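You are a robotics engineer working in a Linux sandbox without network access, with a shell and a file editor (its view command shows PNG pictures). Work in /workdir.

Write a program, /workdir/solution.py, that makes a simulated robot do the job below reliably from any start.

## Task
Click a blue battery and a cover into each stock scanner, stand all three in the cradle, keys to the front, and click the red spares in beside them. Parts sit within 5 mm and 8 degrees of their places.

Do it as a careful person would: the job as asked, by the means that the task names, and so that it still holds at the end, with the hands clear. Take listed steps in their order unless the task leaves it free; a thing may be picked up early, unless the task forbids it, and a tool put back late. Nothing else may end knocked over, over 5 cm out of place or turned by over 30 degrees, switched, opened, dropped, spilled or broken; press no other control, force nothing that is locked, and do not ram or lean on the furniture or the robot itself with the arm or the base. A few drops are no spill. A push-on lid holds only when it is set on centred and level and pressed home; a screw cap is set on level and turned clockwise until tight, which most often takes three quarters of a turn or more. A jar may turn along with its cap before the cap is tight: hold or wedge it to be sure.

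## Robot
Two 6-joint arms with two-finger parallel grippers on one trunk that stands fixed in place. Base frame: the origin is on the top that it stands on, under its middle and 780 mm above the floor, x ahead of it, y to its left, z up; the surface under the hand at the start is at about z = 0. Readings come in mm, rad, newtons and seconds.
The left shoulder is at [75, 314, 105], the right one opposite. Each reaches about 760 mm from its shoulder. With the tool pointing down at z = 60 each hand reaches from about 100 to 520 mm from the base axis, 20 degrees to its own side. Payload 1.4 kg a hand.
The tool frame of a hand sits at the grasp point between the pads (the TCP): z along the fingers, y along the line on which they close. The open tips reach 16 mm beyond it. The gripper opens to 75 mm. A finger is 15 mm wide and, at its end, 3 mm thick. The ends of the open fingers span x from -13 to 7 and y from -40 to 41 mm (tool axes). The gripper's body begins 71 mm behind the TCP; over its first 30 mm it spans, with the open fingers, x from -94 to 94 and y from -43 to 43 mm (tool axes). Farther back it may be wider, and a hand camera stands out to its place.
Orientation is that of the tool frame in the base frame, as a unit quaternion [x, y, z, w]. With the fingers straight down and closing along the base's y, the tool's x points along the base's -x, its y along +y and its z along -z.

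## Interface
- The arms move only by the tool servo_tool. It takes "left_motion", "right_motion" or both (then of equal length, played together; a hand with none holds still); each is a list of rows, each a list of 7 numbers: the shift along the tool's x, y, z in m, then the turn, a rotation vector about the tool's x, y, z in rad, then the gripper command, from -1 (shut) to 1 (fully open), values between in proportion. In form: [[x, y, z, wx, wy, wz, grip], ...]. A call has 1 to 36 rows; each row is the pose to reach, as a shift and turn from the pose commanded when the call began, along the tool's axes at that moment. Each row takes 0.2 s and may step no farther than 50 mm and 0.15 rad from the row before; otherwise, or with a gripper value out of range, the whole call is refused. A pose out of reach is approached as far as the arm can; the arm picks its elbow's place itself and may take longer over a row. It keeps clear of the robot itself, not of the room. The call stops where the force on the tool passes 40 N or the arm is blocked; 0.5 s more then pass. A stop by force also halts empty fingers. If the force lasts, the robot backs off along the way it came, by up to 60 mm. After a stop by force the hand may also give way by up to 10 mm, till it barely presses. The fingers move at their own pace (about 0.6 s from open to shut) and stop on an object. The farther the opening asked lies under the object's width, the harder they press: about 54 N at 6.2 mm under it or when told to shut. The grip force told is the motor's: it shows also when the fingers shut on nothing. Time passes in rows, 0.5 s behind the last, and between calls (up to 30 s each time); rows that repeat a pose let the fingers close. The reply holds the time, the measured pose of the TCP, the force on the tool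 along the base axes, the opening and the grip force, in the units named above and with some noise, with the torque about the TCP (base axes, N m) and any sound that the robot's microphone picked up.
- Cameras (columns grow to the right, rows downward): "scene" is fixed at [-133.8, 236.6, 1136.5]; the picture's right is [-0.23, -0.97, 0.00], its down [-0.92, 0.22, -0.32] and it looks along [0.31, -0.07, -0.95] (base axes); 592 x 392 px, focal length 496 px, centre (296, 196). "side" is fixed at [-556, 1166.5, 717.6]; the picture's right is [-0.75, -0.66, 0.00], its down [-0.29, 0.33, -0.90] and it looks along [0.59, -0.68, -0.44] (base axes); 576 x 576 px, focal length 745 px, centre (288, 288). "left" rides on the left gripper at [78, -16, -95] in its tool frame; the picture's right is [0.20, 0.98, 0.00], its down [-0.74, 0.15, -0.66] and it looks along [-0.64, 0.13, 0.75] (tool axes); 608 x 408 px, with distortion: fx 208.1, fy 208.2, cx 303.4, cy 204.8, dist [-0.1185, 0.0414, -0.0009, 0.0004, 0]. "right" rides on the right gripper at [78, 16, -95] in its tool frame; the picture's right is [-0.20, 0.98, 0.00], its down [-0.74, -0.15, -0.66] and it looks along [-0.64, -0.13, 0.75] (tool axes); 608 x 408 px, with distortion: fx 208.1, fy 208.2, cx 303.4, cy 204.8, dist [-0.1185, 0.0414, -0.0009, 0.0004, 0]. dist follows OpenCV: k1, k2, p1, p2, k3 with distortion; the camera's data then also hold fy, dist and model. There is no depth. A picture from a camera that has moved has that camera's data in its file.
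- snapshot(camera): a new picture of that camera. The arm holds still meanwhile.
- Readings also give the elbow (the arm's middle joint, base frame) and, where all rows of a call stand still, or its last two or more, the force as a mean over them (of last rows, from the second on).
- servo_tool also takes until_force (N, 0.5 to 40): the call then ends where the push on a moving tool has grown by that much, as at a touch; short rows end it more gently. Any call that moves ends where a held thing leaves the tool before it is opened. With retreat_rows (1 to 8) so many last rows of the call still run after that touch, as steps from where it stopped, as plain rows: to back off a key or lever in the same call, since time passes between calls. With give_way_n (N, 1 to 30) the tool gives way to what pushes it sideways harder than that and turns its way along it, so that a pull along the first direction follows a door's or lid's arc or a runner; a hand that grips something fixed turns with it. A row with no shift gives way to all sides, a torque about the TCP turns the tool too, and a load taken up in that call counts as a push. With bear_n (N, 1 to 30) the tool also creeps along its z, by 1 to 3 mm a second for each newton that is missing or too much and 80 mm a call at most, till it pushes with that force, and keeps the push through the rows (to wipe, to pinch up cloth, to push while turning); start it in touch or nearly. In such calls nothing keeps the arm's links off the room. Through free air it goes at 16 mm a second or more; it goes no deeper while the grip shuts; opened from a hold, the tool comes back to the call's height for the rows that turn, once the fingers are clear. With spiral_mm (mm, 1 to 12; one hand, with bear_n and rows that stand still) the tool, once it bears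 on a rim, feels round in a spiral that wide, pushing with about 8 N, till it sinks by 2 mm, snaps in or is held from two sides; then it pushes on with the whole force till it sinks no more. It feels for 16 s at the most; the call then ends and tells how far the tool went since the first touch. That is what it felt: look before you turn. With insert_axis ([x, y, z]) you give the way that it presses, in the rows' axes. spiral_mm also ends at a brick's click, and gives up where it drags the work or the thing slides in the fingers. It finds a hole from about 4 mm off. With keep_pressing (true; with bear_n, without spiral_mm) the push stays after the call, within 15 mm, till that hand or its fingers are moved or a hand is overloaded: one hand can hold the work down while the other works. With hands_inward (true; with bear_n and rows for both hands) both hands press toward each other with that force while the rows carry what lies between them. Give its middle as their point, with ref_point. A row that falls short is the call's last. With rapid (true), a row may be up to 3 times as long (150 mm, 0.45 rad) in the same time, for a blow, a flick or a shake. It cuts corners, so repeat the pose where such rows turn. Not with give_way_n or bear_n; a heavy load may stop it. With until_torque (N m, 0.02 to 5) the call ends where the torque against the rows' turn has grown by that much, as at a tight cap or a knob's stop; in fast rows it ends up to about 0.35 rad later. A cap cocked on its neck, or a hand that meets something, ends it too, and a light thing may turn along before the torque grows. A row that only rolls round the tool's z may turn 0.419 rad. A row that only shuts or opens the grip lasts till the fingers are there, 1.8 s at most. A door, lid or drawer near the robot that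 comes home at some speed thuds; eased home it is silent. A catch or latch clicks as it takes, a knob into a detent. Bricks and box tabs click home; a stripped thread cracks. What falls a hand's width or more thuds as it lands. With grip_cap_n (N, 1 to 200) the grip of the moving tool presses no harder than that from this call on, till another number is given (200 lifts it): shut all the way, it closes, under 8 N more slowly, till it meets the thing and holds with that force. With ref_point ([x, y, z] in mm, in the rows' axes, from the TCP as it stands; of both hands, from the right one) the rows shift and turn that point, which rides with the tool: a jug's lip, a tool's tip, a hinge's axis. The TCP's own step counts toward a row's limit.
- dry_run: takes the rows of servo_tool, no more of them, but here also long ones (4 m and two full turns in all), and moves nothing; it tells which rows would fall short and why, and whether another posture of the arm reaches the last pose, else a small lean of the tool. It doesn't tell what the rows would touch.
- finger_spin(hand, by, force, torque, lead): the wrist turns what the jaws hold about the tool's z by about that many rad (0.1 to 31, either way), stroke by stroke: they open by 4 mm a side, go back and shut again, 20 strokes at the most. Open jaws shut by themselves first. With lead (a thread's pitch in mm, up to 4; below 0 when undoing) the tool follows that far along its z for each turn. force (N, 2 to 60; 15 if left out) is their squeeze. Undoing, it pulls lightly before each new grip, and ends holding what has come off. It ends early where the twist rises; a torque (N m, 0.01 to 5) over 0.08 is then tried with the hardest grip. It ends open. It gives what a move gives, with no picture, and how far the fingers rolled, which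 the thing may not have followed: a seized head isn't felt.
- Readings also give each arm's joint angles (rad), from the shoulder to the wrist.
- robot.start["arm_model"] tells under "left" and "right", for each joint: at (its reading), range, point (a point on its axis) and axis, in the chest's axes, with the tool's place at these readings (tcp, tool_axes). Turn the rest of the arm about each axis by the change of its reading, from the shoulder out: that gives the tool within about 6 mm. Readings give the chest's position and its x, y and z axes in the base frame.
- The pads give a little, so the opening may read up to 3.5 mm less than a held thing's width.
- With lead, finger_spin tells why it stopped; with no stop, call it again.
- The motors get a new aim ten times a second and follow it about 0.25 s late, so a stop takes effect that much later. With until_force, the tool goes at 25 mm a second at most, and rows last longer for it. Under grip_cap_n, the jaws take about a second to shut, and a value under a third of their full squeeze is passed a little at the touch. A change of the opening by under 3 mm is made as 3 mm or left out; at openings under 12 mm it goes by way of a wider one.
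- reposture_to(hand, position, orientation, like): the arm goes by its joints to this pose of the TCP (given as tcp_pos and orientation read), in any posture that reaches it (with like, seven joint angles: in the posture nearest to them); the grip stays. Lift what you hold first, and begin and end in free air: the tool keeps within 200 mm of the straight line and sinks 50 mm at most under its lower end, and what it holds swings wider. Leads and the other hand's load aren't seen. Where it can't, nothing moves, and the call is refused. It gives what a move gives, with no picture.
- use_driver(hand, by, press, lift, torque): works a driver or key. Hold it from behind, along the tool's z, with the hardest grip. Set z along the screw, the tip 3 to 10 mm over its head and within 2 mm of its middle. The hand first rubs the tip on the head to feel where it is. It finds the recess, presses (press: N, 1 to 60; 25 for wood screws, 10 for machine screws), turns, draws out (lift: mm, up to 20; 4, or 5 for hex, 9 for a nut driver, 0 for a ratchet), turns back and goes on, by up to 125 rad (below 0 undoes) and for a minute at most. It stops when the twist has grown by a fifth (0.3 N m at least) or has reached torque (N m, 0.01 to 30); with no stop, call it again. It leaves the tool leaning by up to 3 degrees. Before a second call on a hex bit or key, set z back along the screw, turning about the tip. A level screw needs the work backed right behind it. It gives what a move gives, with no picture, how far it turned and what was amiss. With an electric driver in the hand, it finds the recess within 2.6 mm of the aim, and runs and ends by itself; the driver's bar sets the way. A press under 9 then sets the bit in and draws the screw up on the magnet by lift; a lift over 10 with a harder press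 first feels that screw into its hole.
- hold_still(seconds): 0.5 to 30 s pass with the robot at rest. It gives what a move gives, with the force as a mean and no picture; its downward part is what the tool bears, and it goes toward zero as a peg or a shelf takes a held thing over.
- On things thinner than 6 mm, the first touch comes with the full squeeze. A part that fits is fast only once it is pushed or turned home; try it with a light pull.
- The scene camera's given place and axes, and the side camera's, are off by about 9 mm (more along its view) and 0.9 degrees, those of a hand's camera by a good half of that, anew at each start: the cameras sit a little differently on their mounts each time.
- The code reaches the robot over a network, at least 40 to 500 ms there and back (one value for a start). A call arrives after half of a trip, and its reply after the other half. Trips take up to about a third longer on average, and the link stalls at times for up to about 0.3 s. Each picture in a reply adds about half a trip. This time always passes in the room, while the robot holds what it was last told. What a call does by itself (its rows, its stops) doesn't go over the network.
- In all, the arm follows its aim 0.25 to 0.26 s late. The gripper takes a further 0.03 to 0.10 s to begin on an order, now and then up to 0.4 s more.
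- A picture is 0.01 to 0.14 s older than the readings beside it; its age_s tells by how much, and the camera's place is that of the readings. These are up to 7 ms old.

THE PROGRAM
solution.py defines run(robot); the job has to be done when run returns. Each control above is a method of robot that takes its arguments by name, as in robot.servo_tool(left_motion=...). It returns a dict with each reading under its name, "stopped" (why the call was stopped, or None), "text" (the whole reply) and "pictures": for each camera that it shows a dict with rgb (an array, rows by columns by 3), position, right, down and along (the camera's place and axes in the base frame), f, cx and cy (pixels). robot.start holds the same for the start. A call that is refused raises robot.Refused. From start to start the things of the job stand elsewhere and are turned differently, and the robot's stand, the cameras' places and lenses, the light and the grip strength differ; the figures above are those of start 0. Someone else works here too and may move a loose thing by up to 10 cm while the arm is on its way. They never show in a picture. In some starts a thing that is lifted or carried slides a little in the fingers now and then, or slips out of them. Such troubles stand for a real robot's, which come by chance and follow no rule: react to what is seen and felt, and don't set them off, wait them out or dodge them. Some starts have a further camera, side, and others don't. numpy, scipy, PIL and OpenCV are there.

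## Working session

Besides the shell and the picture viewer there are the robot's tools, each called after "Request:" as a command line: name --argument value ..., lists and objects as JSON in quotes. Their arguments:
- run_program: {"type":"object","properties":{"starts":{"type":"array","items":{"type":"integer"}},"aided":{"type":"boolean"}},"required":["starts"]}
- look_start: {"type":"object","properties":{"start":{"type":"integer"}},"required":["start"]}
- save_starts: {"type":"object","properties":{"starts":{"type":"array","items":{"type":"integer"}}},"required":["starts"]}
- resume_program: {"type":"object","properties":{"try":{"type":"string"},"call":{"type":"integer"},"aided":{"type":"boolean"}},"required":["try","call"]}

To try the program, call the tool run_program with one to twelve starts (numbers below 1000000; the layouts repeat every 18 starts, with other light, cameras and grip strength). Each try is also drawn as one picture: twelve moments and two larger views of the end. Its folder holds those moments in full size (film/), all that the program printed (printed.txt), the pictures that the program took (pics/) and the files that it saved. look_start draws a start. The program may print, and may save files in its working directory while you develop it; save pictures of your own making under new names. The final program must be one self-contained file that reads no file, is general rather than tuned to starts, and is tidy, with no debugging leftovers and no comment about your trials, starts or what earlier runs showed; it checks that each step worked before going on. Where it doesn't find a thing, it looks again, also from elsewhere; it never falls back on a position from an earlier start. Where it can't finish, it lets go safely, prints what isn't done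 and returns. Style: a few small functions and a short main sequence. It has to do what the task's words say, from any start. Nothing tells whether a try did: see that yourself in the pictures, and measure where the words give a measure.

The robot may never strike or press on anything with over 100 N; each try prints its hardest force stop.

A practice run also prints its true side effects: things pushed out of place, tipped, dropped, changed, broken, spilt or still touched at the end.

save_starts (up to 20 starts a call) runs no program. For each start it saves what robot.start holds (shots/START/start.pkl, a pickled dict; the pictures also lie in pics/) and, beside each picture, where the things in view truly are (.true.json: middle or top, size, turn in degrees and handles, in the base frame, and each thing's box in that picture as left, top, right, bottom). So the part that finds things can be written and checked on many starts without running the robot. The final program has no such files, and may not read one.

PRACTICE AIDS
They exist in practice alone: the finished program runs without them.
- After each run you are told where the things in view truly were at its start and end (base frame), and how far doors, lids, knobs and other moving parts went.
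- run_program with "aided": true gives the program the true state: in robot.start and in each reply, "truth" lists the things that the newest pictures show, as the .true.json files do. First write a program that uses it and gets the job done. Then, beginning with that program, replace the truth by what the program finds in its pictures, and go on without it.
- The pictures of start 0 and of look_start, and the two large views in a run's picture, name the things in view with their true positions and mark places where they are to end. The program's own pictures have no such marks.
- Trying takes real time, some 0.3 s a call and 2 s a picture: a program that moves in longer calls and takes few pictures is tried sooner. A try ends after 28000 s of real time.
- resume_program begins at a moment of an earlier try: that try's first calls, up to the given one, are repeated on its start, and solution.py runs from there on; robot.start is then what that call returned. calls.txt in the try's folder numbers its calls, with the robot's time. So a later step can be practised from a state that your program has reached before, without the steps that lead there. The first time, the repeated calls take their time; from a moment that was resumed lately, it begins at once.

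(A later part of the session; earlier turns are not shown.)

Request:
run_program --starts '[0,8,10,2,11,9]' --aided true

```text
start 0: the program ran to its end; ended at 988 s after 566 calls; force stops 1, the hardest at 40 N; side effects: none; picture: runs/025_start0/film.png
truly, at the start (base frame, mm): stock scanner middle [425.0, 535.0, 21.0], turned -88.0 degrees; stock scanner middle [423.0, 635.0, 21.0], turned -93.0 degrees; stock scanner middle [204.0, 570.0, 21.0], turned -84.0 degrees; scanner battery middle [217.0, -160.0, 15.0], turned -87.0 degrees; scanner battery middle [219.0, -240.0, 15.0], turned -94.0 degrees; scanner battery middle [291.0, -174.0, 15.0], turned 49.0 degrees; spare battery middle [301.0, -240.0, 18.0], turned -92.0 degrees; spare battery middle [381.0, -160.0, 18.0], turned -85.0 degrees; battery cover middle [381.0, -245.0, 17.0], turned -90.0 degrees; battery cover middle [467.0, -162.0, 17.0], turned -90.0 degrees; battery cover middle [469.0, -245.0, 17.0], turned -90.0 degrees; rubber stamp middle [250.0, -320.0, 39.0], turned -90.0 degrees; price checker middle [612.0, -345.0, 104.0], turned -90.0 degrees; block of goods-in forms middle [265.0, -460.0, 5.0], turned -90.0 degrees; scanner cradle middle [243.0, 270.0, 30.0], turned -90.0 degrees; ticket printer switch middle [525.0, -524.0, 103.0], slid to 0.0 (shut 0.0, open 14.0)
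truly, at the end (base frame, mm): stock scanner middle [287.0, 22.0, 27.0], turned 175.0 degrees; stock scanner middle [123.0, -12.0, 13.0], turned -177.0 degrees; stock scanner middle [314.0, 349.0, 24.0], turned 179.0 degrees; scanner battery middle [288.0, 32.0, 42.0], turned -5.0 degrees; scanner battery middle [321.0, 361.0, 37.0], turned -1.0 degrees; scanner battery middle [123.0, 0.0, 27.0], turned -177.0 degrees; spare battery middle [301.0, -240.0, 18.0], turned -92.0 degrees; spare battery middle [381.0, -160.0, 18.0], turned -85.0 degrees; battery cover middle [288.0, 32.0, 44.0], turned -5.0 degrees; battery cover middle [123.0, 0.0, 29.0], turned 2.0 degrees; battery cover middle [322.0, 361.0, 38.0], turned -1.0 degrees; rubber stamp middle [250.0, -320.0, 39.0], turned -90.0 degrees; block of goods-in forms middle [265.0, -460.0, 5.0], turned -90.0 degrees; scanner cradle middle [243.0, 270.0, 30.0], turned -90.0 degrees; ticket printer switch middle [525.0, -524.0, 103.0], slid to 0.0 (shut 0.0, open 14.0); price checker middle [612.0, -345.0, 104.0], turned -90.0 degrees
truly, parts that move: ticket printer switch slides from 0 (shut) to 14 (open) mm: 0 at the start, 0 to 0 on the way, 0 at the end; price checker switch slides from 0 (shut) to 14 (open) mm: 0 at the start, 0 to 0 on the way, 0 at the end; kitchen scale tare button slides from 0 (shut) to 2 (open) mm: -0 at the start, -0 to -0 on the way, -0 at the end; flip lid turns from 0 (shut) to 165 (open) degrees: 0 at the start, 0 to 0 on the way, 0 at the end; flip lid turns from 0 (shut) to 165 (open) degrees: 0 at the start, 0 to 0 on the way, 0 at the end; flip lid turns from 0 (shut) to 165 (open) degrees: 0 at the start, 0 to 0 on the way, 0 at the end; top drawer unit drawer slides from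 0 (shut) to 455 (open) mm: 0 at the start, 0 to 0 on the way, 0 at the end
blue battery [ 227. -242.] on 0 True 14
blue battery [ 225. -161.] on 2 True 30
blue battery [ 298. -175.] on 1 True 14
cover [ 387. -245.] on 0 False 30
cover [ 387. -245.] on 1 False 30
cover [ 387. -245.] on 2 True 6
cover [ 478. -246.] on 0 True 14
cover [ 474. -161.] on 1 True 22
stand: the scanner with cover is not in the fingers
stand: the scanner with cover cannot be found
stand: the scanner with cover is not in the fingers
stand: the scanner with cover is not in the fingers
stand: the scanner with cover cannot be picked up
stand: the scanner with cover cannot be picked up
stand: the scanner with cover cannot be picked up
stand: the scanner with cover cannot be picked up
stand: the scanner with cover cannot be picked up
Not done: stand, stand, stand, add_spare, add_spare

start 8: the program ran to its end; ended at 1164 s after 630 calls; force stops 0; side effects: none; picture: runs/025_start8/film.png
truly, at the start (base frame, mm): stock scanner middle [425.0, 535.0, 21.0], turned -88.0 degrees; stock scanner middle [423.0, 635.0, 21.0], turned -93.0 degrees; stock scanner middle [213.0, 569.0, 21.0], turned 115.0 degrees; scanner battery middle [217.0, -160.0, 15.0], turned -87.0 degrees; scanner battery middle [219.0, -240.0, 15.0], turned -94.0 degrees; scanner battery middle [299.0, -160.0, 15.0], turned -88.0 degrees; spare battery middle [301.0, -240.0, 18.0], turned -92.0 degrees; spare battery middle [381.0, -160.0, 18.0], turned -85.0 degrees; battery cover middle [381.0, -245.0, 17.0], turned -90.0 degrees; battery cover middle [467.0, -162.0, 17.0], turned -90.0 degrees; battery cover middle [469.0, -245.0, 17.0], turned -90.0 degrees; rubber stamp middle [250.0,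 -320.0, 39.0], turned -90.0 degrees; price checker middle [612.0, -345.0, 104.0], turned -90.0 degrees; block of goods-in forms middle [265.0, -460.0, 5.0], turned -90.0 degrees; scanner cradle middle [243.0, 270.0, 30.0], turned -90.0 degrees; ticket printer switch middle [525.0, -524.0, 103.0], slid to 0.0 (shut 0.0, open 14.0)
truly, at the end (base frame, mm): stock scanner middle [246.0, 329.0, 95.0], turned -90.0 degrees; stock scanner middle [248.0, 256.0, 95.0], turned -90.0 degrees; stock scanner middle [246.0, 404.0, 95.0], turned -90.0 degrees; scanner battery middle [260.0, 329.0, 107.0], turned 90.0 degrees; scanner battery middle [263.0, 256.0, 107.0], turned 90.0 degrees; scanner battery middle [260.0, 404.0, 107.0], turned 90.0 degrees; spare battery middle [243.0, 120.0, 30.0], turned 90.0 degrees; spare battery middle [243.0, 182.0, 30.0], turned -90.0 degrees; battery cover middle [262.0, 329.0, 107.0], turned 90.0 degrees; battery cover middle [265.0, 256.0, 107.0], turned 90.0 degrees; battery cover middle [262.0, 404.0, 107.0], turned 90.0 degrees; rubber stamp middle [250.0, -320.0, 39.0], turned -90.0 degrees; block of goods-in forms middle [265.0, -460.0, 5.0], turned -90.0 degrees; scanner cradle middle [243.0, 270.0, 30.0], turned -90.0 degrees; price checker switch middle [610.0, -338.0, 210.0], slid to 0.0 (shut 0.0, open 14.0); lab beaker middle [395.0, 725.0, 48.0], turned -180.0 degrees
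truly, parts that move: ticket printer switch slides from 0 (shut) to 14 (open) mm: 0 at the start, 0 to 0 on the way, 0 at the end; price checker switch slides from 0 (shut) to 14 (open) mm: 0 at the start, 0 to 0 on the way, 0 at the end; flip lid turns from 0 (shut) to 165 (open) degrees: -0 at the start, -0 to -0 on the way, 0 at the end; kitchen scale tare button slides from 0 (shut) to 2 (open) mm: -0 at the start, -0 to -0 on the way, -0 at the end; flip lid turns from 0 (shut) to 165 (open) degrees: 0 at the start, 0 to 0 on the way, 0 at the end; flip lid turns from 0 (shut) to 165 (open) degrees: 0 at the start, 0 to 0 on the way, 0 at the end; flip lid turns from 0 (shut) to 165 (open) degrees: 0 at the start, 0 to 0 on the way, 0 at the end; flip lid turns from 0 (shut) to 165 (open) degrees: 0 at the start, 0 to 0 on the way, 0 at the end
fit: the blue battery is not in the fingers
blue battery [ 236. -238.] on 2 True 6
blue battery [ 235. -156.] on 1 True 14
fit: the blue battery is not in the fingers
blue battery [ 307. -120.] on 0 True 14
cover [ 401. -237.] on 1 True 22
cover [ 489. -237.] on 0 True 6
cover [ 485. -154.] on 2 True 14
red spare [ 321. -235.] on 3 True 14
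red spare [ 397. -152.] on 3 True 6
All done.

start 10: the program ran to its end; ended at 1186 s after 614 calls; force stops 0; side effects: none; picture: runs/025_start10/film.png
truly, at the start (base frame, mm): stock scanner middle [425.0, 535.0, 21.0], turned -88.0 degrees; stock scanner middle [423.0, 635.0, 21.0], turned -93.0 degrees; stock scanner middle [208.0, 593.0, 21.0], turned -66.0 degrees; scanner battery middle [215.0, -147.0, 15.0], turned 86.0 degrees; scanner battery middle [219.0, -240.0, 15.0], turned -94.0 degrees; scanner battery middle [299.0, -160.0, 15.0], turned -88.0 degrees; spare battery middle [285.0, -233.0, 18.0], turned 176.0 degrees; spare battery middle [381.0, -160.0, 18.0], turned -85.0 degrees; battery cover middle [381.0, -245.0, 17.0], turned -90.0 degrees; battery cover middle [467.0, -162.0, 17.0], turned -90.0 degrees; battery cover middle [469.0, -245.0, 17.0], turned -90.0 degrees; rubber stamp middle [250.0, -320.0, 39.0], turned -90.0 degrees; price checker middle [612.0, -345.0, 104.0], turned -90.0 degrees; scanner cradle middle [243.0, 270.0, 30.0], turned -90.0 degrees; block of goods-in forms middle [265.0, -460.0, 5.0], turned -90.0 degrees; ticket printer switch middle [525.0, -524.0, 103.0], slid to 0.0 (shut 0.0, open 14.0)
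truly, at the end (base frame, mm): stock scanner middle [246.0, 331.0, 95.0], turned -90.0 degrees; stock scanner middle [246.0, 256.0, 95.0], turned -91.0 degrees; stock scanner middle [250.0, 405.0, 95.0], turned -90.0 degrees; scanner battery middle [265.0, 405.0, 106.0], turned -90.0 degrees; scanner battery middle [260.0, 255.0, 107.0], turned 89.0 degrees; spare battery middle [243.0, 120.0, 30.0], turned -90.0 degrees; spare battery middle [243.0, 182.0, 30.0], turned -89.0 degrees; battery cover middle [262.0, 331.0, 107.0], turned 90.0 degrees; battery cover middle [262.0, 255.0, 107.0], turned 89.0 degrees; battery cover middle [267.0, 405.0, 106.0], turned 90.0 degrees; rubber stamp middle [250.0, -320.0, 39.0], turned -90.0 degrees; block of goods-in forms middle [265.0, -460.0, 5.0], turned -90.0 degrees; scanner cradle middle [243.0, 270.0, 30.0], turned -90.0 degrees; price checker switch middle [610.0, -338.0, 210.0], slid to 0.0 (shut 0.0, open 14.0); price checker middle [612.0, -345.0, 104.0], turned -90.0 degrees; lab beaker middle [395.0, 725.0, 48.0], turned -180.0 degrees
truly, parts that move: ticket printer switch slides from 0 (shut) to 14 (open) mm: 0 at the start, 0 to 0 on the way, 0 at the end; price checker switch slides from 0 (shut) to 14 (open) mm: 0 at the start, 0 to 0 on the way, 0 at the end; flip lid turns from 0 (shut) to 165 (open) degrees: -0 at the start, -0 to -0 on the way, 0 at the end; flip lid turns from 0 (shut) to 165 (open) degrees: 0 at the start, 0 to 0 on the way, 0 at the end; flip lid turns from 0 (shut) to 165 (open) degrees: 0 at the start, 0 to 0 on the way, 0 at the end; flip lid turns from 0 (shut) to 165 (open) degrees: 0 at the start, 0 to 0 on the way, 0 at the end; flip lid turns from 0 (shut) to 165 (open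) degrees: 0 at the start, 0 to 0 on the way, 0 at the end; flip lid turns from 0 (shut) to 165 (open) degrees: 0 at the start, 0 to 0 on the way, 0 at the end
lay_out: the empty scanner is not in the fingers
blue battery [ 221. -243.] on 0 True 6
blue battery [ 215. -151.] on 1 True 14
blue battery [ 299. -163.] on 2 True 6
cover [ 380. -246.] on 0 False 30
cover [ 380. -246.] on 2 True 14
cover [ 471. -245.] on 1 True 14
cover [ 468. -162.] on 0 True 6
red spare [ 285. -233.] on 3 True 22
red spare [ 380. -159.] on 3 True 14
All done.

start 2: the program ran to its end; ended at 1132 s after 584 calls; force stops 0; side effects: none; picture: runs/025_start2/film.png
truly, at the start (base frame, mm): stock scanner middle [425.0, 535.0, 21.0], turned -88.0 degrees; stock scanner middle [400.0, 636.0, 21.0], turned -89.0 degrees; stock scanner middle [252.0, 602.0, 21.0], turned -4.0 degrees; scanner battery middle [229.0, -144.0, 15.0], turned 19.0 degrees; scanner battery middle [219.0, -240.0, 15.0], turned -94.0 degrees; scanner battery middle [299.0, -160.0, 15.0], turned -88.0 degrees; spare battery middle [301.0, -240.0, 18.0], turned -92.0 degrees; spare battery middle [381.0, -160.0, 18.0], turned -85.0 degrees; battery cover middle [381.0, -245.0, 17.0], turned -90.0 degrees; battery cover middle [486.0, -162.0, 17.0], turned 119.0 degrees; battery cover middle [469.0, -245.0, 17.0], turned -90.0 degrees; rubber stamp middle [250.0, -320.0, 39.0], turned -90.0 degrees; price checker middle [612.0, -345.0, 104.0], turned -90.0 degrees; block of goods-in forms middle [265.0, -460.0, 5.0], turned -90.0 degrees; scanner cradle middle [243.0, 270.0, 30.0], turned -90.0 degrees; ticket printer switch middle [525.0, -524.0, 103.0], slid to 0.0 (shut 0.0, open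 14.0)
truly, at the end (base frame, mm): stock scanner middle [245.0, 329.0, 95.0], turned -90.0 degrees; stock scanner middle [250.0, 255.0, 95.0], turned -90.0 degrees; stock scanner middle [246.0, 405.0, 95.0], turned -90.0 degrees; scanner battery middle [260.0, 329.0, 107.0], turned 90.0 degrees; scanner battery middle [260.0, 405.0, 107.0], turned 90.0 degrees; spare battery middle [243.0, 120.0, 30.0], turned 90.0 degrees; spare battery middle [243.0, 182.0, 30.0], turned -90.0 degrees; battery cover middle [262.0, 329.0, 107.0], turned 90.0 degrees; battery cover middle [267.0, 255.0, 106.0], turned -90.0 degrees; battery cover middle [262.0, 405.0, 107.0], turned 90.0 degrees; rubber stamp middle [250.0, -320.0, 39.0], turned -90.0 degrees; block of goods-in forms middle [265.0, -460.0, 5.0], turned -90.0 degrees; scanner cradle middle [243.0, 270.0, 30.0], turned -90.0 degrees; price checker switch middle [610.0, -338.0, 210.0], slid to 0.0 (shut 0.0, open 14.0); price checker middle [612.0, -345.0, 104.0], turned -90.0 degrees; lab beaker middle [395.0, 725.0, 48.0], turned -180.0 degrees
truly, parts that move: ticket printer switch slides from 0 (shut) to 14 (open) mm: 0 at the start, 0 to 0 on the way, 0 at the end; price checker switch slides from 0 (shut) to 14 (open) mm: 0 at the start, 0 to 0 on the way, 0 at the end; flip lid turns from 0 (shut) to 165 (open) degrees: -0 at the start, -0 to -0 on the way, 0 at the end; flip lid turns from 0 (shut) to 165 (open) degrees: -0 at the start, -0 to -0 on the way, -0 at the end; flip lid turns from 0 (shut) to 165 (open) degrees: -0 at the start, -0 to -0 on the way, -0 at the end; kitchen scale tare button slides from 0 (shut) to 2 (open) mm: -0 at the start, -0 to -0 on the way, -0 at the end; flip lid turns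 from 0 (shut) to 165 (open) degrees: 0 at the start, 0 to 0 on the way, 0 at the end; flip lid turns from 0 (shut) to 165 (open) degrees: 0 at the start, 0 to 0 on the way, 0 at the end
blue battery [ 218. -242.] on 0 True 14
blue battery [ 226. -144.] on 4 True 22
blue battery [ 297. -162.] on 1 True 14
cover [ 377. -247.] on 4 True 22
cover [ 466. -248.] on 1 False 30
cover [ 466. -248.] on 0 True 22
cover [ 483. -165.] on 1 True 6
red spare [ 299. -242.] on 2 True 14
red spare [ 378. -161.] on 2 True 6
All done.

start 11: the program ran to its end; ended at 1010 s after 621 calls; force stops 0; side effects: none; picture: runs/025_start11/film.png
truly, at the start (base frame, mm): stock scanner middle [425.0, 535.0, 21.0], turned -88.0 degrees; stock scanner middle [375.0, 642.0, 21.0], turned -84.0 degrees; stock scanner middle [202.0, 600.0, 21.0], turned 71.0 degrees; scanner battery middle [217.0, -160.0, 15.0], turned -87.0 degrees; scanner battery middle [204.0, -228.0, 15.0], turned 91.0 degrees; scanner battery middle [299.0, -160.0, 15.0], turned -88.0 degrees; spare battery middle [301.0, -240.0, 18.0], turned -92.0 degrees; spare battery middle [381.0, -160.0, 18.0], turned -85.0 degrees; battery cover middle [381.0, -245.0, 17.0], turned -90.0 degrees; battery cover middle [467.0, -162.0, 17.0], turned -90.0 degrees; battery cover middle [469.0, -245.0, 17.0], turned -90.0 degrees; rubber stamp middle [250.0, -320.0, 39.0], turned -90.0 degrees; price checker middle [612.0, -345.0, 104.0], turned -90.0 degrees; block of goods-in forms middle [265.0, -460.0, 5.0], turned -90.0 degrees; ticket printer switch middle [525.0, -524.0, 103.0], slid to 0.0 (shut 0.0, open 14.0); scanner cradle middle [243.0, 270.0, 30.0], turned -90.0 degrees
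truly, at the end (base frame, mm): stock scanner middle [246.0, 329.0, 95.0], turned -90.0 degrees; stock scanner middle [245.0, 255.0, 95.0], turned -90.0 degrees; stock scanner middle [250.0, 405.0, 95.0], turned -90.0 degrees; scanner battery middle [261.0, 329.0, 107.0], turned 90.0 degrees; scanner battery middle [265.0, 405.0, 106.0], turned -90.0 degrees; scanner battery middle [260.0, 254.0, 107.0], turned 90.0 degrees; spare battery middle [243.0, 120.0, 30.0], turned -90.0 degrees; spare battery middle [243.0, 182.0, 30.0], turned -90.0 degrees; battery cover middle [263.0, 329.0, 107.0], turned 90.0 degrees; battery cover middle [262.0, 254.0, 107.0], turned 90.0 degrees; battery cover middle [267.0, 405.0, 106.0], turned 90.0 degrees; rubber stamp middle [250.0, -320.0, 39.0], turned -90.0 degrees; block of goods-in forms middle [265.0, -460.0, 5.0], turned -90.0 degrees; scanner cradle middle [243.0, 270.0, 30.0], turned -90.0 degrees; price checker switch middle [610.0, -338.0, 210.0], slid to 0.0 (shut 0.0, open 14.0); price checker middle [612.0, -345.0, 104.0], turned -90.0 degrees
truly, parts that move: ticket printer switch slides from 0 (shut) to 14 (open) mm: 0 at the start, 0 to 0 on the way, 0 at the end; price checker switch slides from 0 (shut) to 14 (open) mm: 0 at the start, 0 to 0 on the way, 0 at the end; flip lid turns from 0 (shut) to 165 (open) degrees: 0 at the start, 0 to 0 on the way, 0 at the end; flip lid turns from 0 (shut) to 165 (open) degrees: 0 at the start, 0 to 0 on the way, 0 at the end; flip lid turns from 0 (shut) to 165 (open) degrees: 0 at the start, 0 to 0 on the way, 0 at the end; kitchen scale tare button slides from 0 (shut) to 2 (open) mm: -0 at the start, -0 to -0 on the way, -0 at the end; flip lid turns from 0 (shut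) to 165 (open) degrees: 0 at the start, 0 to 0 on the way, 0 at the end
blue battery [ 194. -235.] on 1 True 6
blue battery [ 210. -170.] on 2 True 6
blue battery [ 291. -174.] on 0 True 30
cover [ 363. -261.] on 1 False 30
cover [ 363. -261.] on 0 False 30
cover [ 363. -261.] on 2 True 22
cover [ 455. -266.] on 1 True 22
cover [ 456. -181.] on 0 True 14
red spare [ 289. -255.] on 3 True 14
red spare [ 371. -177.] on 3 True 6
All done.

start 9: the program ran to its end; ended at 175 s after 83 calls; force stops 5, the hardest at 49 N; side effects: stamp was pushed out of place; scanner is still touched; stocktake leaflet is still touched; picture: runs/025_start9/film.png
truly, at the start (base frame, mm): stock scanner middle [425.0, 535.0, 21.0], turned -88.0 degrees; stock scanner middle [423.0, 635.0, 21.0], turned -93.0 degrees; stock scanner middle [217.0, 601.0, 21.0], turned 53.0 degrees; scanner battery middle [217.0, -160.0, 15.0], turned -87.0 degrees; scanner battery middle [226.0, -231.0, 15.0], turned 154.0 degrees; scanner battery middle [314.0, -143.0, 15.0], turned 12.0 degrees; spare battery middle [301.0, -240.0, 18.0], turned -92.0 degrees; spare battery middle [381.0, -160.0, 18.0], turned -85.0 degrees; battery cover middle [371.0, -243.0, 17.0], turned 8.0 degrees; battery cover middle [467.0, -162.0, 17.0], turned -90.0 degrees; battery cover middle [469.0, -245.0, 17.0], turned -90.0 degrees; rubber stamp middle [250.0, -320.0, 39.0], turned -90.0 degrees; price checker middle [612.0, -345.0, 104.0], turned -90.0 degrees; block of goods-in forms middle [265.0, -460.0, 5.0], turned -90.0 degrees; scanner cradle middle [243.0, 270.0, 30.0], turned -90.0 degrees; ticket printer switch middle [525.0, -524.0, 103.0], slid to 0.0 (shut 0.0, open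 14.0)
truly, at the end (base frame, mm): stock scanner middle [410.0, 403.0, 21.0], turned -91.0 degrees; stock scanner middle [314.0, 169.0, 171.0], turned -155.0 degrees; stock scanner middle [170.0, -130.0, 21.0], turned 178.0 degrees; scanner battery middle [168.0, -281.0, 15.0], turned -90.0 degrees; scanner battery middle [174.0, -352.0, 15.0], turned 151.0 degrees; scanner battery middle [266.0, -283.0, 15.0], turned 9.0 degrees; spare battery middle [248.0, -365.0, 18.0], turned -95.0 degrees; spare battery middle [332.0, -289.0, 18.0], turned -88.0 degrees; battery cover middle [318.0, -371.0, 17.0], turned 5.0 degrees; battery cover middle [418.0, -295.0, 17.0], turned -93.0 degrees; battery cover middle [416.0, -378.0, 17.0], turned -93.0 degrees; rubber stamp middle [189.0, -436.0, 39.0], turned -113.0 degrees; scanner cradle middle [215.0, 147.0, 30.0], turned -93.0 degrees; kit board middle [314.0, 72.0, 4.0], turned -93.0 degrees; block of goods-in forms middle [259.0, -509.0, 5.0], turned -65.0 degrees; leaflet middle [290.0, -68.0, 193.0], turned -73.0 degrees
truly, parts that move: ticket printer switch slides from 0 (shut) to 14 (open) mm: 0 at the start, 0 to 0 on the way, 0 at the end; price checker switch slides from 0 (shut) to 14 (open) mm: 0 at the start, 0 to 0 on the way, 0 at the end; kitchen scale tare button slides from 0 (shut) to 2 (open) mm: -0 at the start, -0 to -0 on the way, -0 at the end; flip lid turns from 0 (shut) to 165 (open) degrees: 0 at the start, 0 to 0 on the way, 0 at the end; flip lid turns from 0 (shut) to 165 (open) degrees: 0 at the start, 0 to 0 on the way, 0 at the end; flip lid turns from 0 (shut) to 165 (open) degrees: 0 at the start, 0 to 0 on the way, 0 at the end; flip lid turns from 0 (shut) to 165 (open) degrees: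 0 at the start, 0 to 0 on the way, 0 at the end; flip lid turns from 0 (shut) to 165 (open) degrees: 0 at the start, 0 to 0 on the way, 0 at the end
ped: stopped in row 5 (left hand): the arm was blocked (forearm on something outside); the commanded pose is now the measured one
lay_out: the left arm was stopped: stopped in row 5 (left hand): the force on the tool passed its limit at 49 N (the readings are from after the stop); the commanded pose is now the measured one
lay_out: the left arm was stopped: stopped in row 5 (left hand): the force on the tool passed its limit at 47 N (the readings are from after the stop); the commanded pose is now the measured one
lay_out: the left arm was stopped: stopped in row 5 (left hand): the force on the tool passed its limit at 48 N (the readings are from after the stop); the commanded pose is now the measured one
lay_out: the left arm was stopped: stopped in row 5 (left hand): the force on the tool passed its limit at 48 N (the readings are from after the stop); the commanded pose is now the measured one
clear_away: the left arm was stopped: stopped in row 5 (left hand): the force on the tool passed its limit at 49 N (the readings are from after the stop); the commanded pose is now the measured one
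clear_away: the left arm was stopped: stopped in row 3 (left hand): the arm was blocked (hand on something outside); the commanded pose is now the measured one
clear_away: the left arm was stopped: stopped in row 5 (left hand): the arm was blocked (hand on something outside); the commanded pose is now the measured one
clear_away: the left arm was stopped: stopped in row 5 (left hand): the arm was blocked (forearm on something outside); the commanded pose is now the measured one
clear_away: the left arm was stopped: stopped in row 4 (left hand): the arm was blocked (forearm on something outside); the commanded pose is now the measured one
clear_away: the left arm was stopped: stopped in row 3 (left hand): the arm was blocked (forearm on something outside); the commanded pose is now the measured one
clear_away: the left arm was stopped: stopped in row 3 (left hand): the arm was blocked (hand on something outside); the commanded pose is now the measured one
clear_away: the left arm was stopped: stopped in row 4 (left hand): the arm was blocked (forearm on something outside); the commanded pose is now the measured one
clear_away: the left arm was stopped: stopped in row 3 (left hand): the arm was blocked (hand on something outside); the commanded pose is now the measured one
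Not done: lay_out, lay_out, fit, fit, fit, fit, fit, fit, stand, stand, stand, add_spare, add_spare
```

View /workdir/runs/025_start9/film.png

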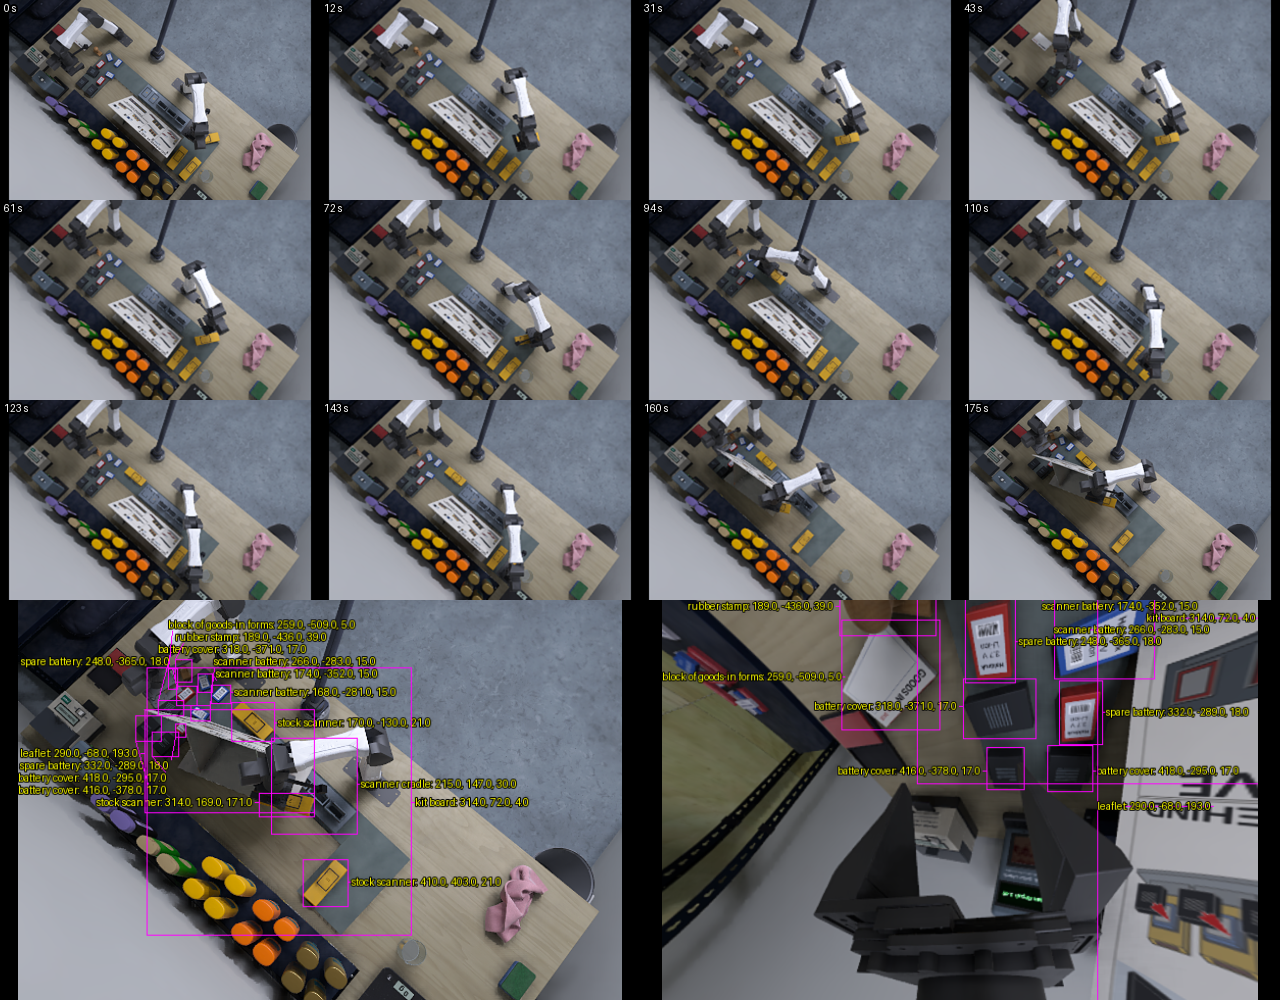

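```bash
cd /workdir/dev; awk '/STEP lay_out/{f=1} f' ../runs/025_start9/dev.txt | grep -v "  obs" | cut -c1-220 | head -60
```

```text
[13] STEP lay_out
[13] take left empty scanner [  0.   0.  18.   0. 180.   0.] 65.0
[17] locate empty scanner 0.98 172
[21] track empty scanner 0.96
[24]     left t=74 {'until_force': 12} p [214.4, 594.9, 29.0] F [-0.1, -0.4, 1.0] w 65.0 | 
[25] grasp empty scanner [ 0.2  0.7  0.1 -0.3 -0.1  0.2]
[27] inhand empty scanner 0.88 108 [ 0.   1.   0.4  0.   0.  -0.1] 0.88 108 [ 0.   1.1  0.4  0.1  0.  -0.1]
[29] inhand empty scanner 0.83 90 [-0.1  1.   0.6 -0.1  0.1 -0.1] 0.85 92 [-0.2  1.   0.6 -0.1  0.2 -0.1]
[32] inhand empty scanner 0.87 107 [-0.   1.   0.3 -0.   0.2 -0.1] 0.79 99 [-0.   1.   0.3  0.   0.2 -0.1]
[35]     left t=98 {'until_force': 8} p [215.7, -10.8, 30.2] F [-1.0, 2.0, 0.0] w 53.6 | stopped in row 3 (left hand): TOUCH
[35] put [213.6 -14.2   9.6 -89.4] [  0.   0. 100.] [ 0.4 -0.1 -1.  -0.2 -0.1 -0.1]
[38] locate empty scanner 0.98 174
[38] STEP lay_out
[38] take left empty scanner [  0.    0.   18.5   0.  170.    0. ] 65.00000000000001
[42] locate empty scanner 1.00 162
[48] track empty scanner 0.85
[54]     left t=126 {'until_force': 12} p [425.2, 631.9, 27.5] F [1.9, 1.2, 3.8] w 65.5 | 
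[57] grasp empty scanner [ 0.1  0.1 -0.5 -0.   0.   0.2]
[59] inhand empty scanner 0.75 106 [-0.4  0.2  1.3 -0.7  0.4  0.2] 0.73 104 [-0.5  0.1  1.3 -0.8  0.4  0.2]
[61] inhand empty scanner 0.75 106 [-0.4  0.1  1.3 -0.8  0.3  0.1] 0.73 104 [-0.4  0.   1.3 -1.   0.4  0.1]
[62]     left t=143 {} p [420.6, 630.9, 83.4] F [-2.2, -2.0, -2.1] w 53.6 | left hand out of reach, approached as far as the arm can: row 7 (row 7: joint 4 at its end (1 is at the shoulder); short by 9.0 mm and 0.0 rad)
[63]     left t=144 {} p [423.0, 630.8, 83.5] F [-1.9, -1.1, -1.4] w 53.6 | left hand out of reach, approached as far as the arm can: row 1 (row 1: joint 4 at its end (1 is at the shoulder); short by 22.0 mm and 0.035 ra
[64] inhand empty scanner 0.73 104 [-0.4  0.2  1.2 -0.6  0.4  0.1] 0.73 102 [-0.4  0.1  1.2 -0.8  0.4  0.1]
[65]     left t=150 {} p [363.6, 211.3, 74.4] F [0.4, 0.3, -1.3] w 53.6 | the left wrist leant on something, up to 24 N / hardest press of base, trunk or arm so far: 45 N / stopped in row 25 (left hand): the arm was bloc
[65] TROUBLE the left arm was stopped: stopped in row 25 (left hand): the arm was blocked (forearm on something outside); the commanded pose is now the measured one
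[66]     left t=151 {} p [360.5, 214.6, 89.1] F [1.1, 1.6, -3.1] w 53.6 | hardest press of base, trunk or arm so far: 45 N
[66] STEP lay_out
[67]     left t=153 {} p [360.3, 205.3, 96.0] F [1.1, 1.1, 0.0] w 53.6 | the left wrist leant on something, up to 29 N / hardest press of base, trunk or arm so far: 45 N / stopped in row 5 (left hand): the arm was blocke
[67] TROUBLE the left arm was stopped: stopped in row 5 (left hand): the arm was blocked (forearm on something outside); the commanded pose is now the measured one
[67] STEP lay_out
[68]     left t=154 {} p [364.6, 189.6, 104.4] F [-1.0, 3.7, 0.6] w 53.6 | the left wrist leant on something, up to 31 N / hardest press of base, trunk or arm so far: 45 N / stopped in row 5 (left hand): the arm was bloc
[68] TROUBLE the left arm was stopped: stopped in row 5 (left hand): the arm was blocked (forearm on something outside); the commanded pose is now the measured one
[69]     left t=156 {} p [363.9, 178.4, 112.0] F [-0.1, 2.6, 0.1] w 53.6 | the left wrist leant on something, up to 27 N / hardest press of base, trunk or arm so far: 46 N / stopped in row 5 (left hand): the arm was bloc
[69] TROUBLE the left arm was stopped: stopped in row 5 (left hand): the arm was blocked (forearm on something outside); the commanded pose is now the measured one
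[69] STEP lay_out
[70]     left t=157 {} p [371.4, 165.3, 121.3] F [-0.2, 2.9, 0.5] w 53.6 | the left forearm leant on something, up to 25 N / hardest press of base, trunk or arm so far: 46 N / stopped in row 5 (left hand): the arm was bl
[70] TROUBLE the left arm was stopped: stopped in row 5 (left hand): the arm was blocked (forearm on something outside); the commanded pose is now the measured one
[70] STEP lay_out
[71]     left t=159 {} p [368.8, 158.7, 127.8] F [0.1, 1.4, -0.4] w 53.6 | the left wrist leant on something, up to 29 N / hardest press of base, trunk or arm so far: 46 N / stopped in row 5 (left hand): the force on the
[71] TROUBLE the left arm was stopped: stopped in row 5 (left hand): the force on the tool passed its limit at 49 N (the readings are from after the stop); the commanded pose is now the measured one
[72]     left t=160 {} p [359.9, 158.8, 135.6] F [0.3, 1.5, -0.7] w 53.6 | the left wrist leant on something, up to 22 N / hardest press of base, trunk or arm so far: 46 N / stopped in row 5 (left hand): the force on the
[72] TROUBLE the left arm was stopped: stopped in row 5 (left hand): the force on the tool passed its limit at 47 N (the readings are from after the stop); the commanded pose is now the measured one
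[72] STEP lay_out
[73]     left t=162 {} p [359.7, 157.3, 143.7] F [-0.3, 3.7, 2.1] w 53.6 | the left wrist leant on something, up to 22 N / hardest press of base, trunk or arm so far: 46 N / stopped in row 5 (left hand): the force on the
[73] TROUBLE the left arm was stopped: stopped in row 5 (left hand): the force on the tool passed its limit at 48 N (the readings are from after the stop); the commanded pose is now the measured one
[73] STEP lay_out
[74]     left t=163 {} p [358.5, 156.9, 149.6] F [0.2, 1.9, 0.1] w 53.6 | the left forearm leant on something, up to 25 N / hardest press of base, trunk or arm so far: 46 N / stopped in row 5 (left hand): the force on th
[74] TROUBLE the left arm was stopped: stopped in row 5 (left hand): the force on the tool passed its limit at 48 N (the readings are from after the stop); the commanded pose is now the measured one
[74] STEP clear_away
[75]     left t=165 {} p [350.0, 157.8, 156.2] F [0.0, 3.3, 0.7] w 53.6 | the left forearm leant on something, up to 26 N / hardest press of base, trunk or arm so far: 46 N / stopped in row 5 (left hand): the force on th
[75] TROUBLE the left arm was stopped: stopped in row 5 (left hand): the force on the tool passed its limit at 49 N (the readings are from after the stop); the commanded pose is now the measured one
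[75] STEP clear_away
[76]     left t=166 {} p [349.7, 159.0, 157.6] F [-0.6, 1.5, -2.2] w 53.6 | the left forearm leant on something, up to 32 N / hardest press of base, trunk or arm so far: 46 N / stopped in row 3 (left hand): the arm was b
[76] TROUBLE the left arm was stopped: stopped in row 3 (left hand): the arm was blocked (hand on something outside); the commanded pose is now the measured one
[76] STEP clear_away
[77]     left t=167 {} p [343.8, 159.8, 162.3] F [-0.7, 1.9, -1.1] w 53.6 | the left wrist leant on something, up to 28 N / hardest press of base, trunk or arm so far: 46 N / stopped in row 5 (left hand): the arm was blo
[77] TROUBLE the left arm was stopped: stopped in row 5 (left hand): the arm was blocked (hand on something outside); the commanded pose is now the measured one
[78]     left t=169 {} p [333.9, 161.4, 168.0] F [-0.5, 5.6, 1.0] w 53.6 | the left wrist leant on something, up to 22 N / hardest press of base, trunk or arm so far: 46 N / stopped in row 5 (left hand): the arm was bloc
[78] TROUBLE the left arm was stopped: stopped in row 5 (left hand): the arm was blocked (forearm on something outside); the commanded pose is now the measured one
[78] STEP clear_away
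```

```bash
cd /workdir; ls dev dev/src; wc -l dev/src/*.py solution.py
```

```text
dev:
ba0.py
cov.pkl
dv.py
e.py
e1.py
e2.py
ed.py
errs.pkl
exp.py
lib0.py
mk.py
mounts.pkl
sol.py
src
src_c2
src_c3
src_c4
src_c5
src_c6
t1.py
t10.py
t11.py
t12.py
t13.py
t14.py
t15.py
t16.py
t17.py
t18.py
t19.py
t2.py
t20.py
t21.py
t22.py
t23.py
t24.py
t25.py
t26.py
t27.py
t28.py
t29.py
t3.py
t30.py
t31.py
t32.py
t33.py
t34.py
t35.py
t36.py
t37.py
t38.py
t39.py
t4.py
t40.py
t41.py
t42.py
t43.py
t44.py
t45.py
t46.py
t47.py
t48.py
t49.py
t5.py
t50.py
t6.py
t7.py
t8.py
t9.py
tr.py
vis0.py

dev/src:
p1.py
p2.py
p3.py
p4.py
tail.py
x1.py
x2.py
x3.py
   337 dev/src/p1.py
   360 dev/src/p2.py
   318 dev/src/p3.py
   447 dev/src/p4.py
   108 dev/src/tail.py
   109 dev/src/x1.py
    34 dev/src/x2.py
    30 dev/src/x3.py
  1571 solution.py
  3314 total
```

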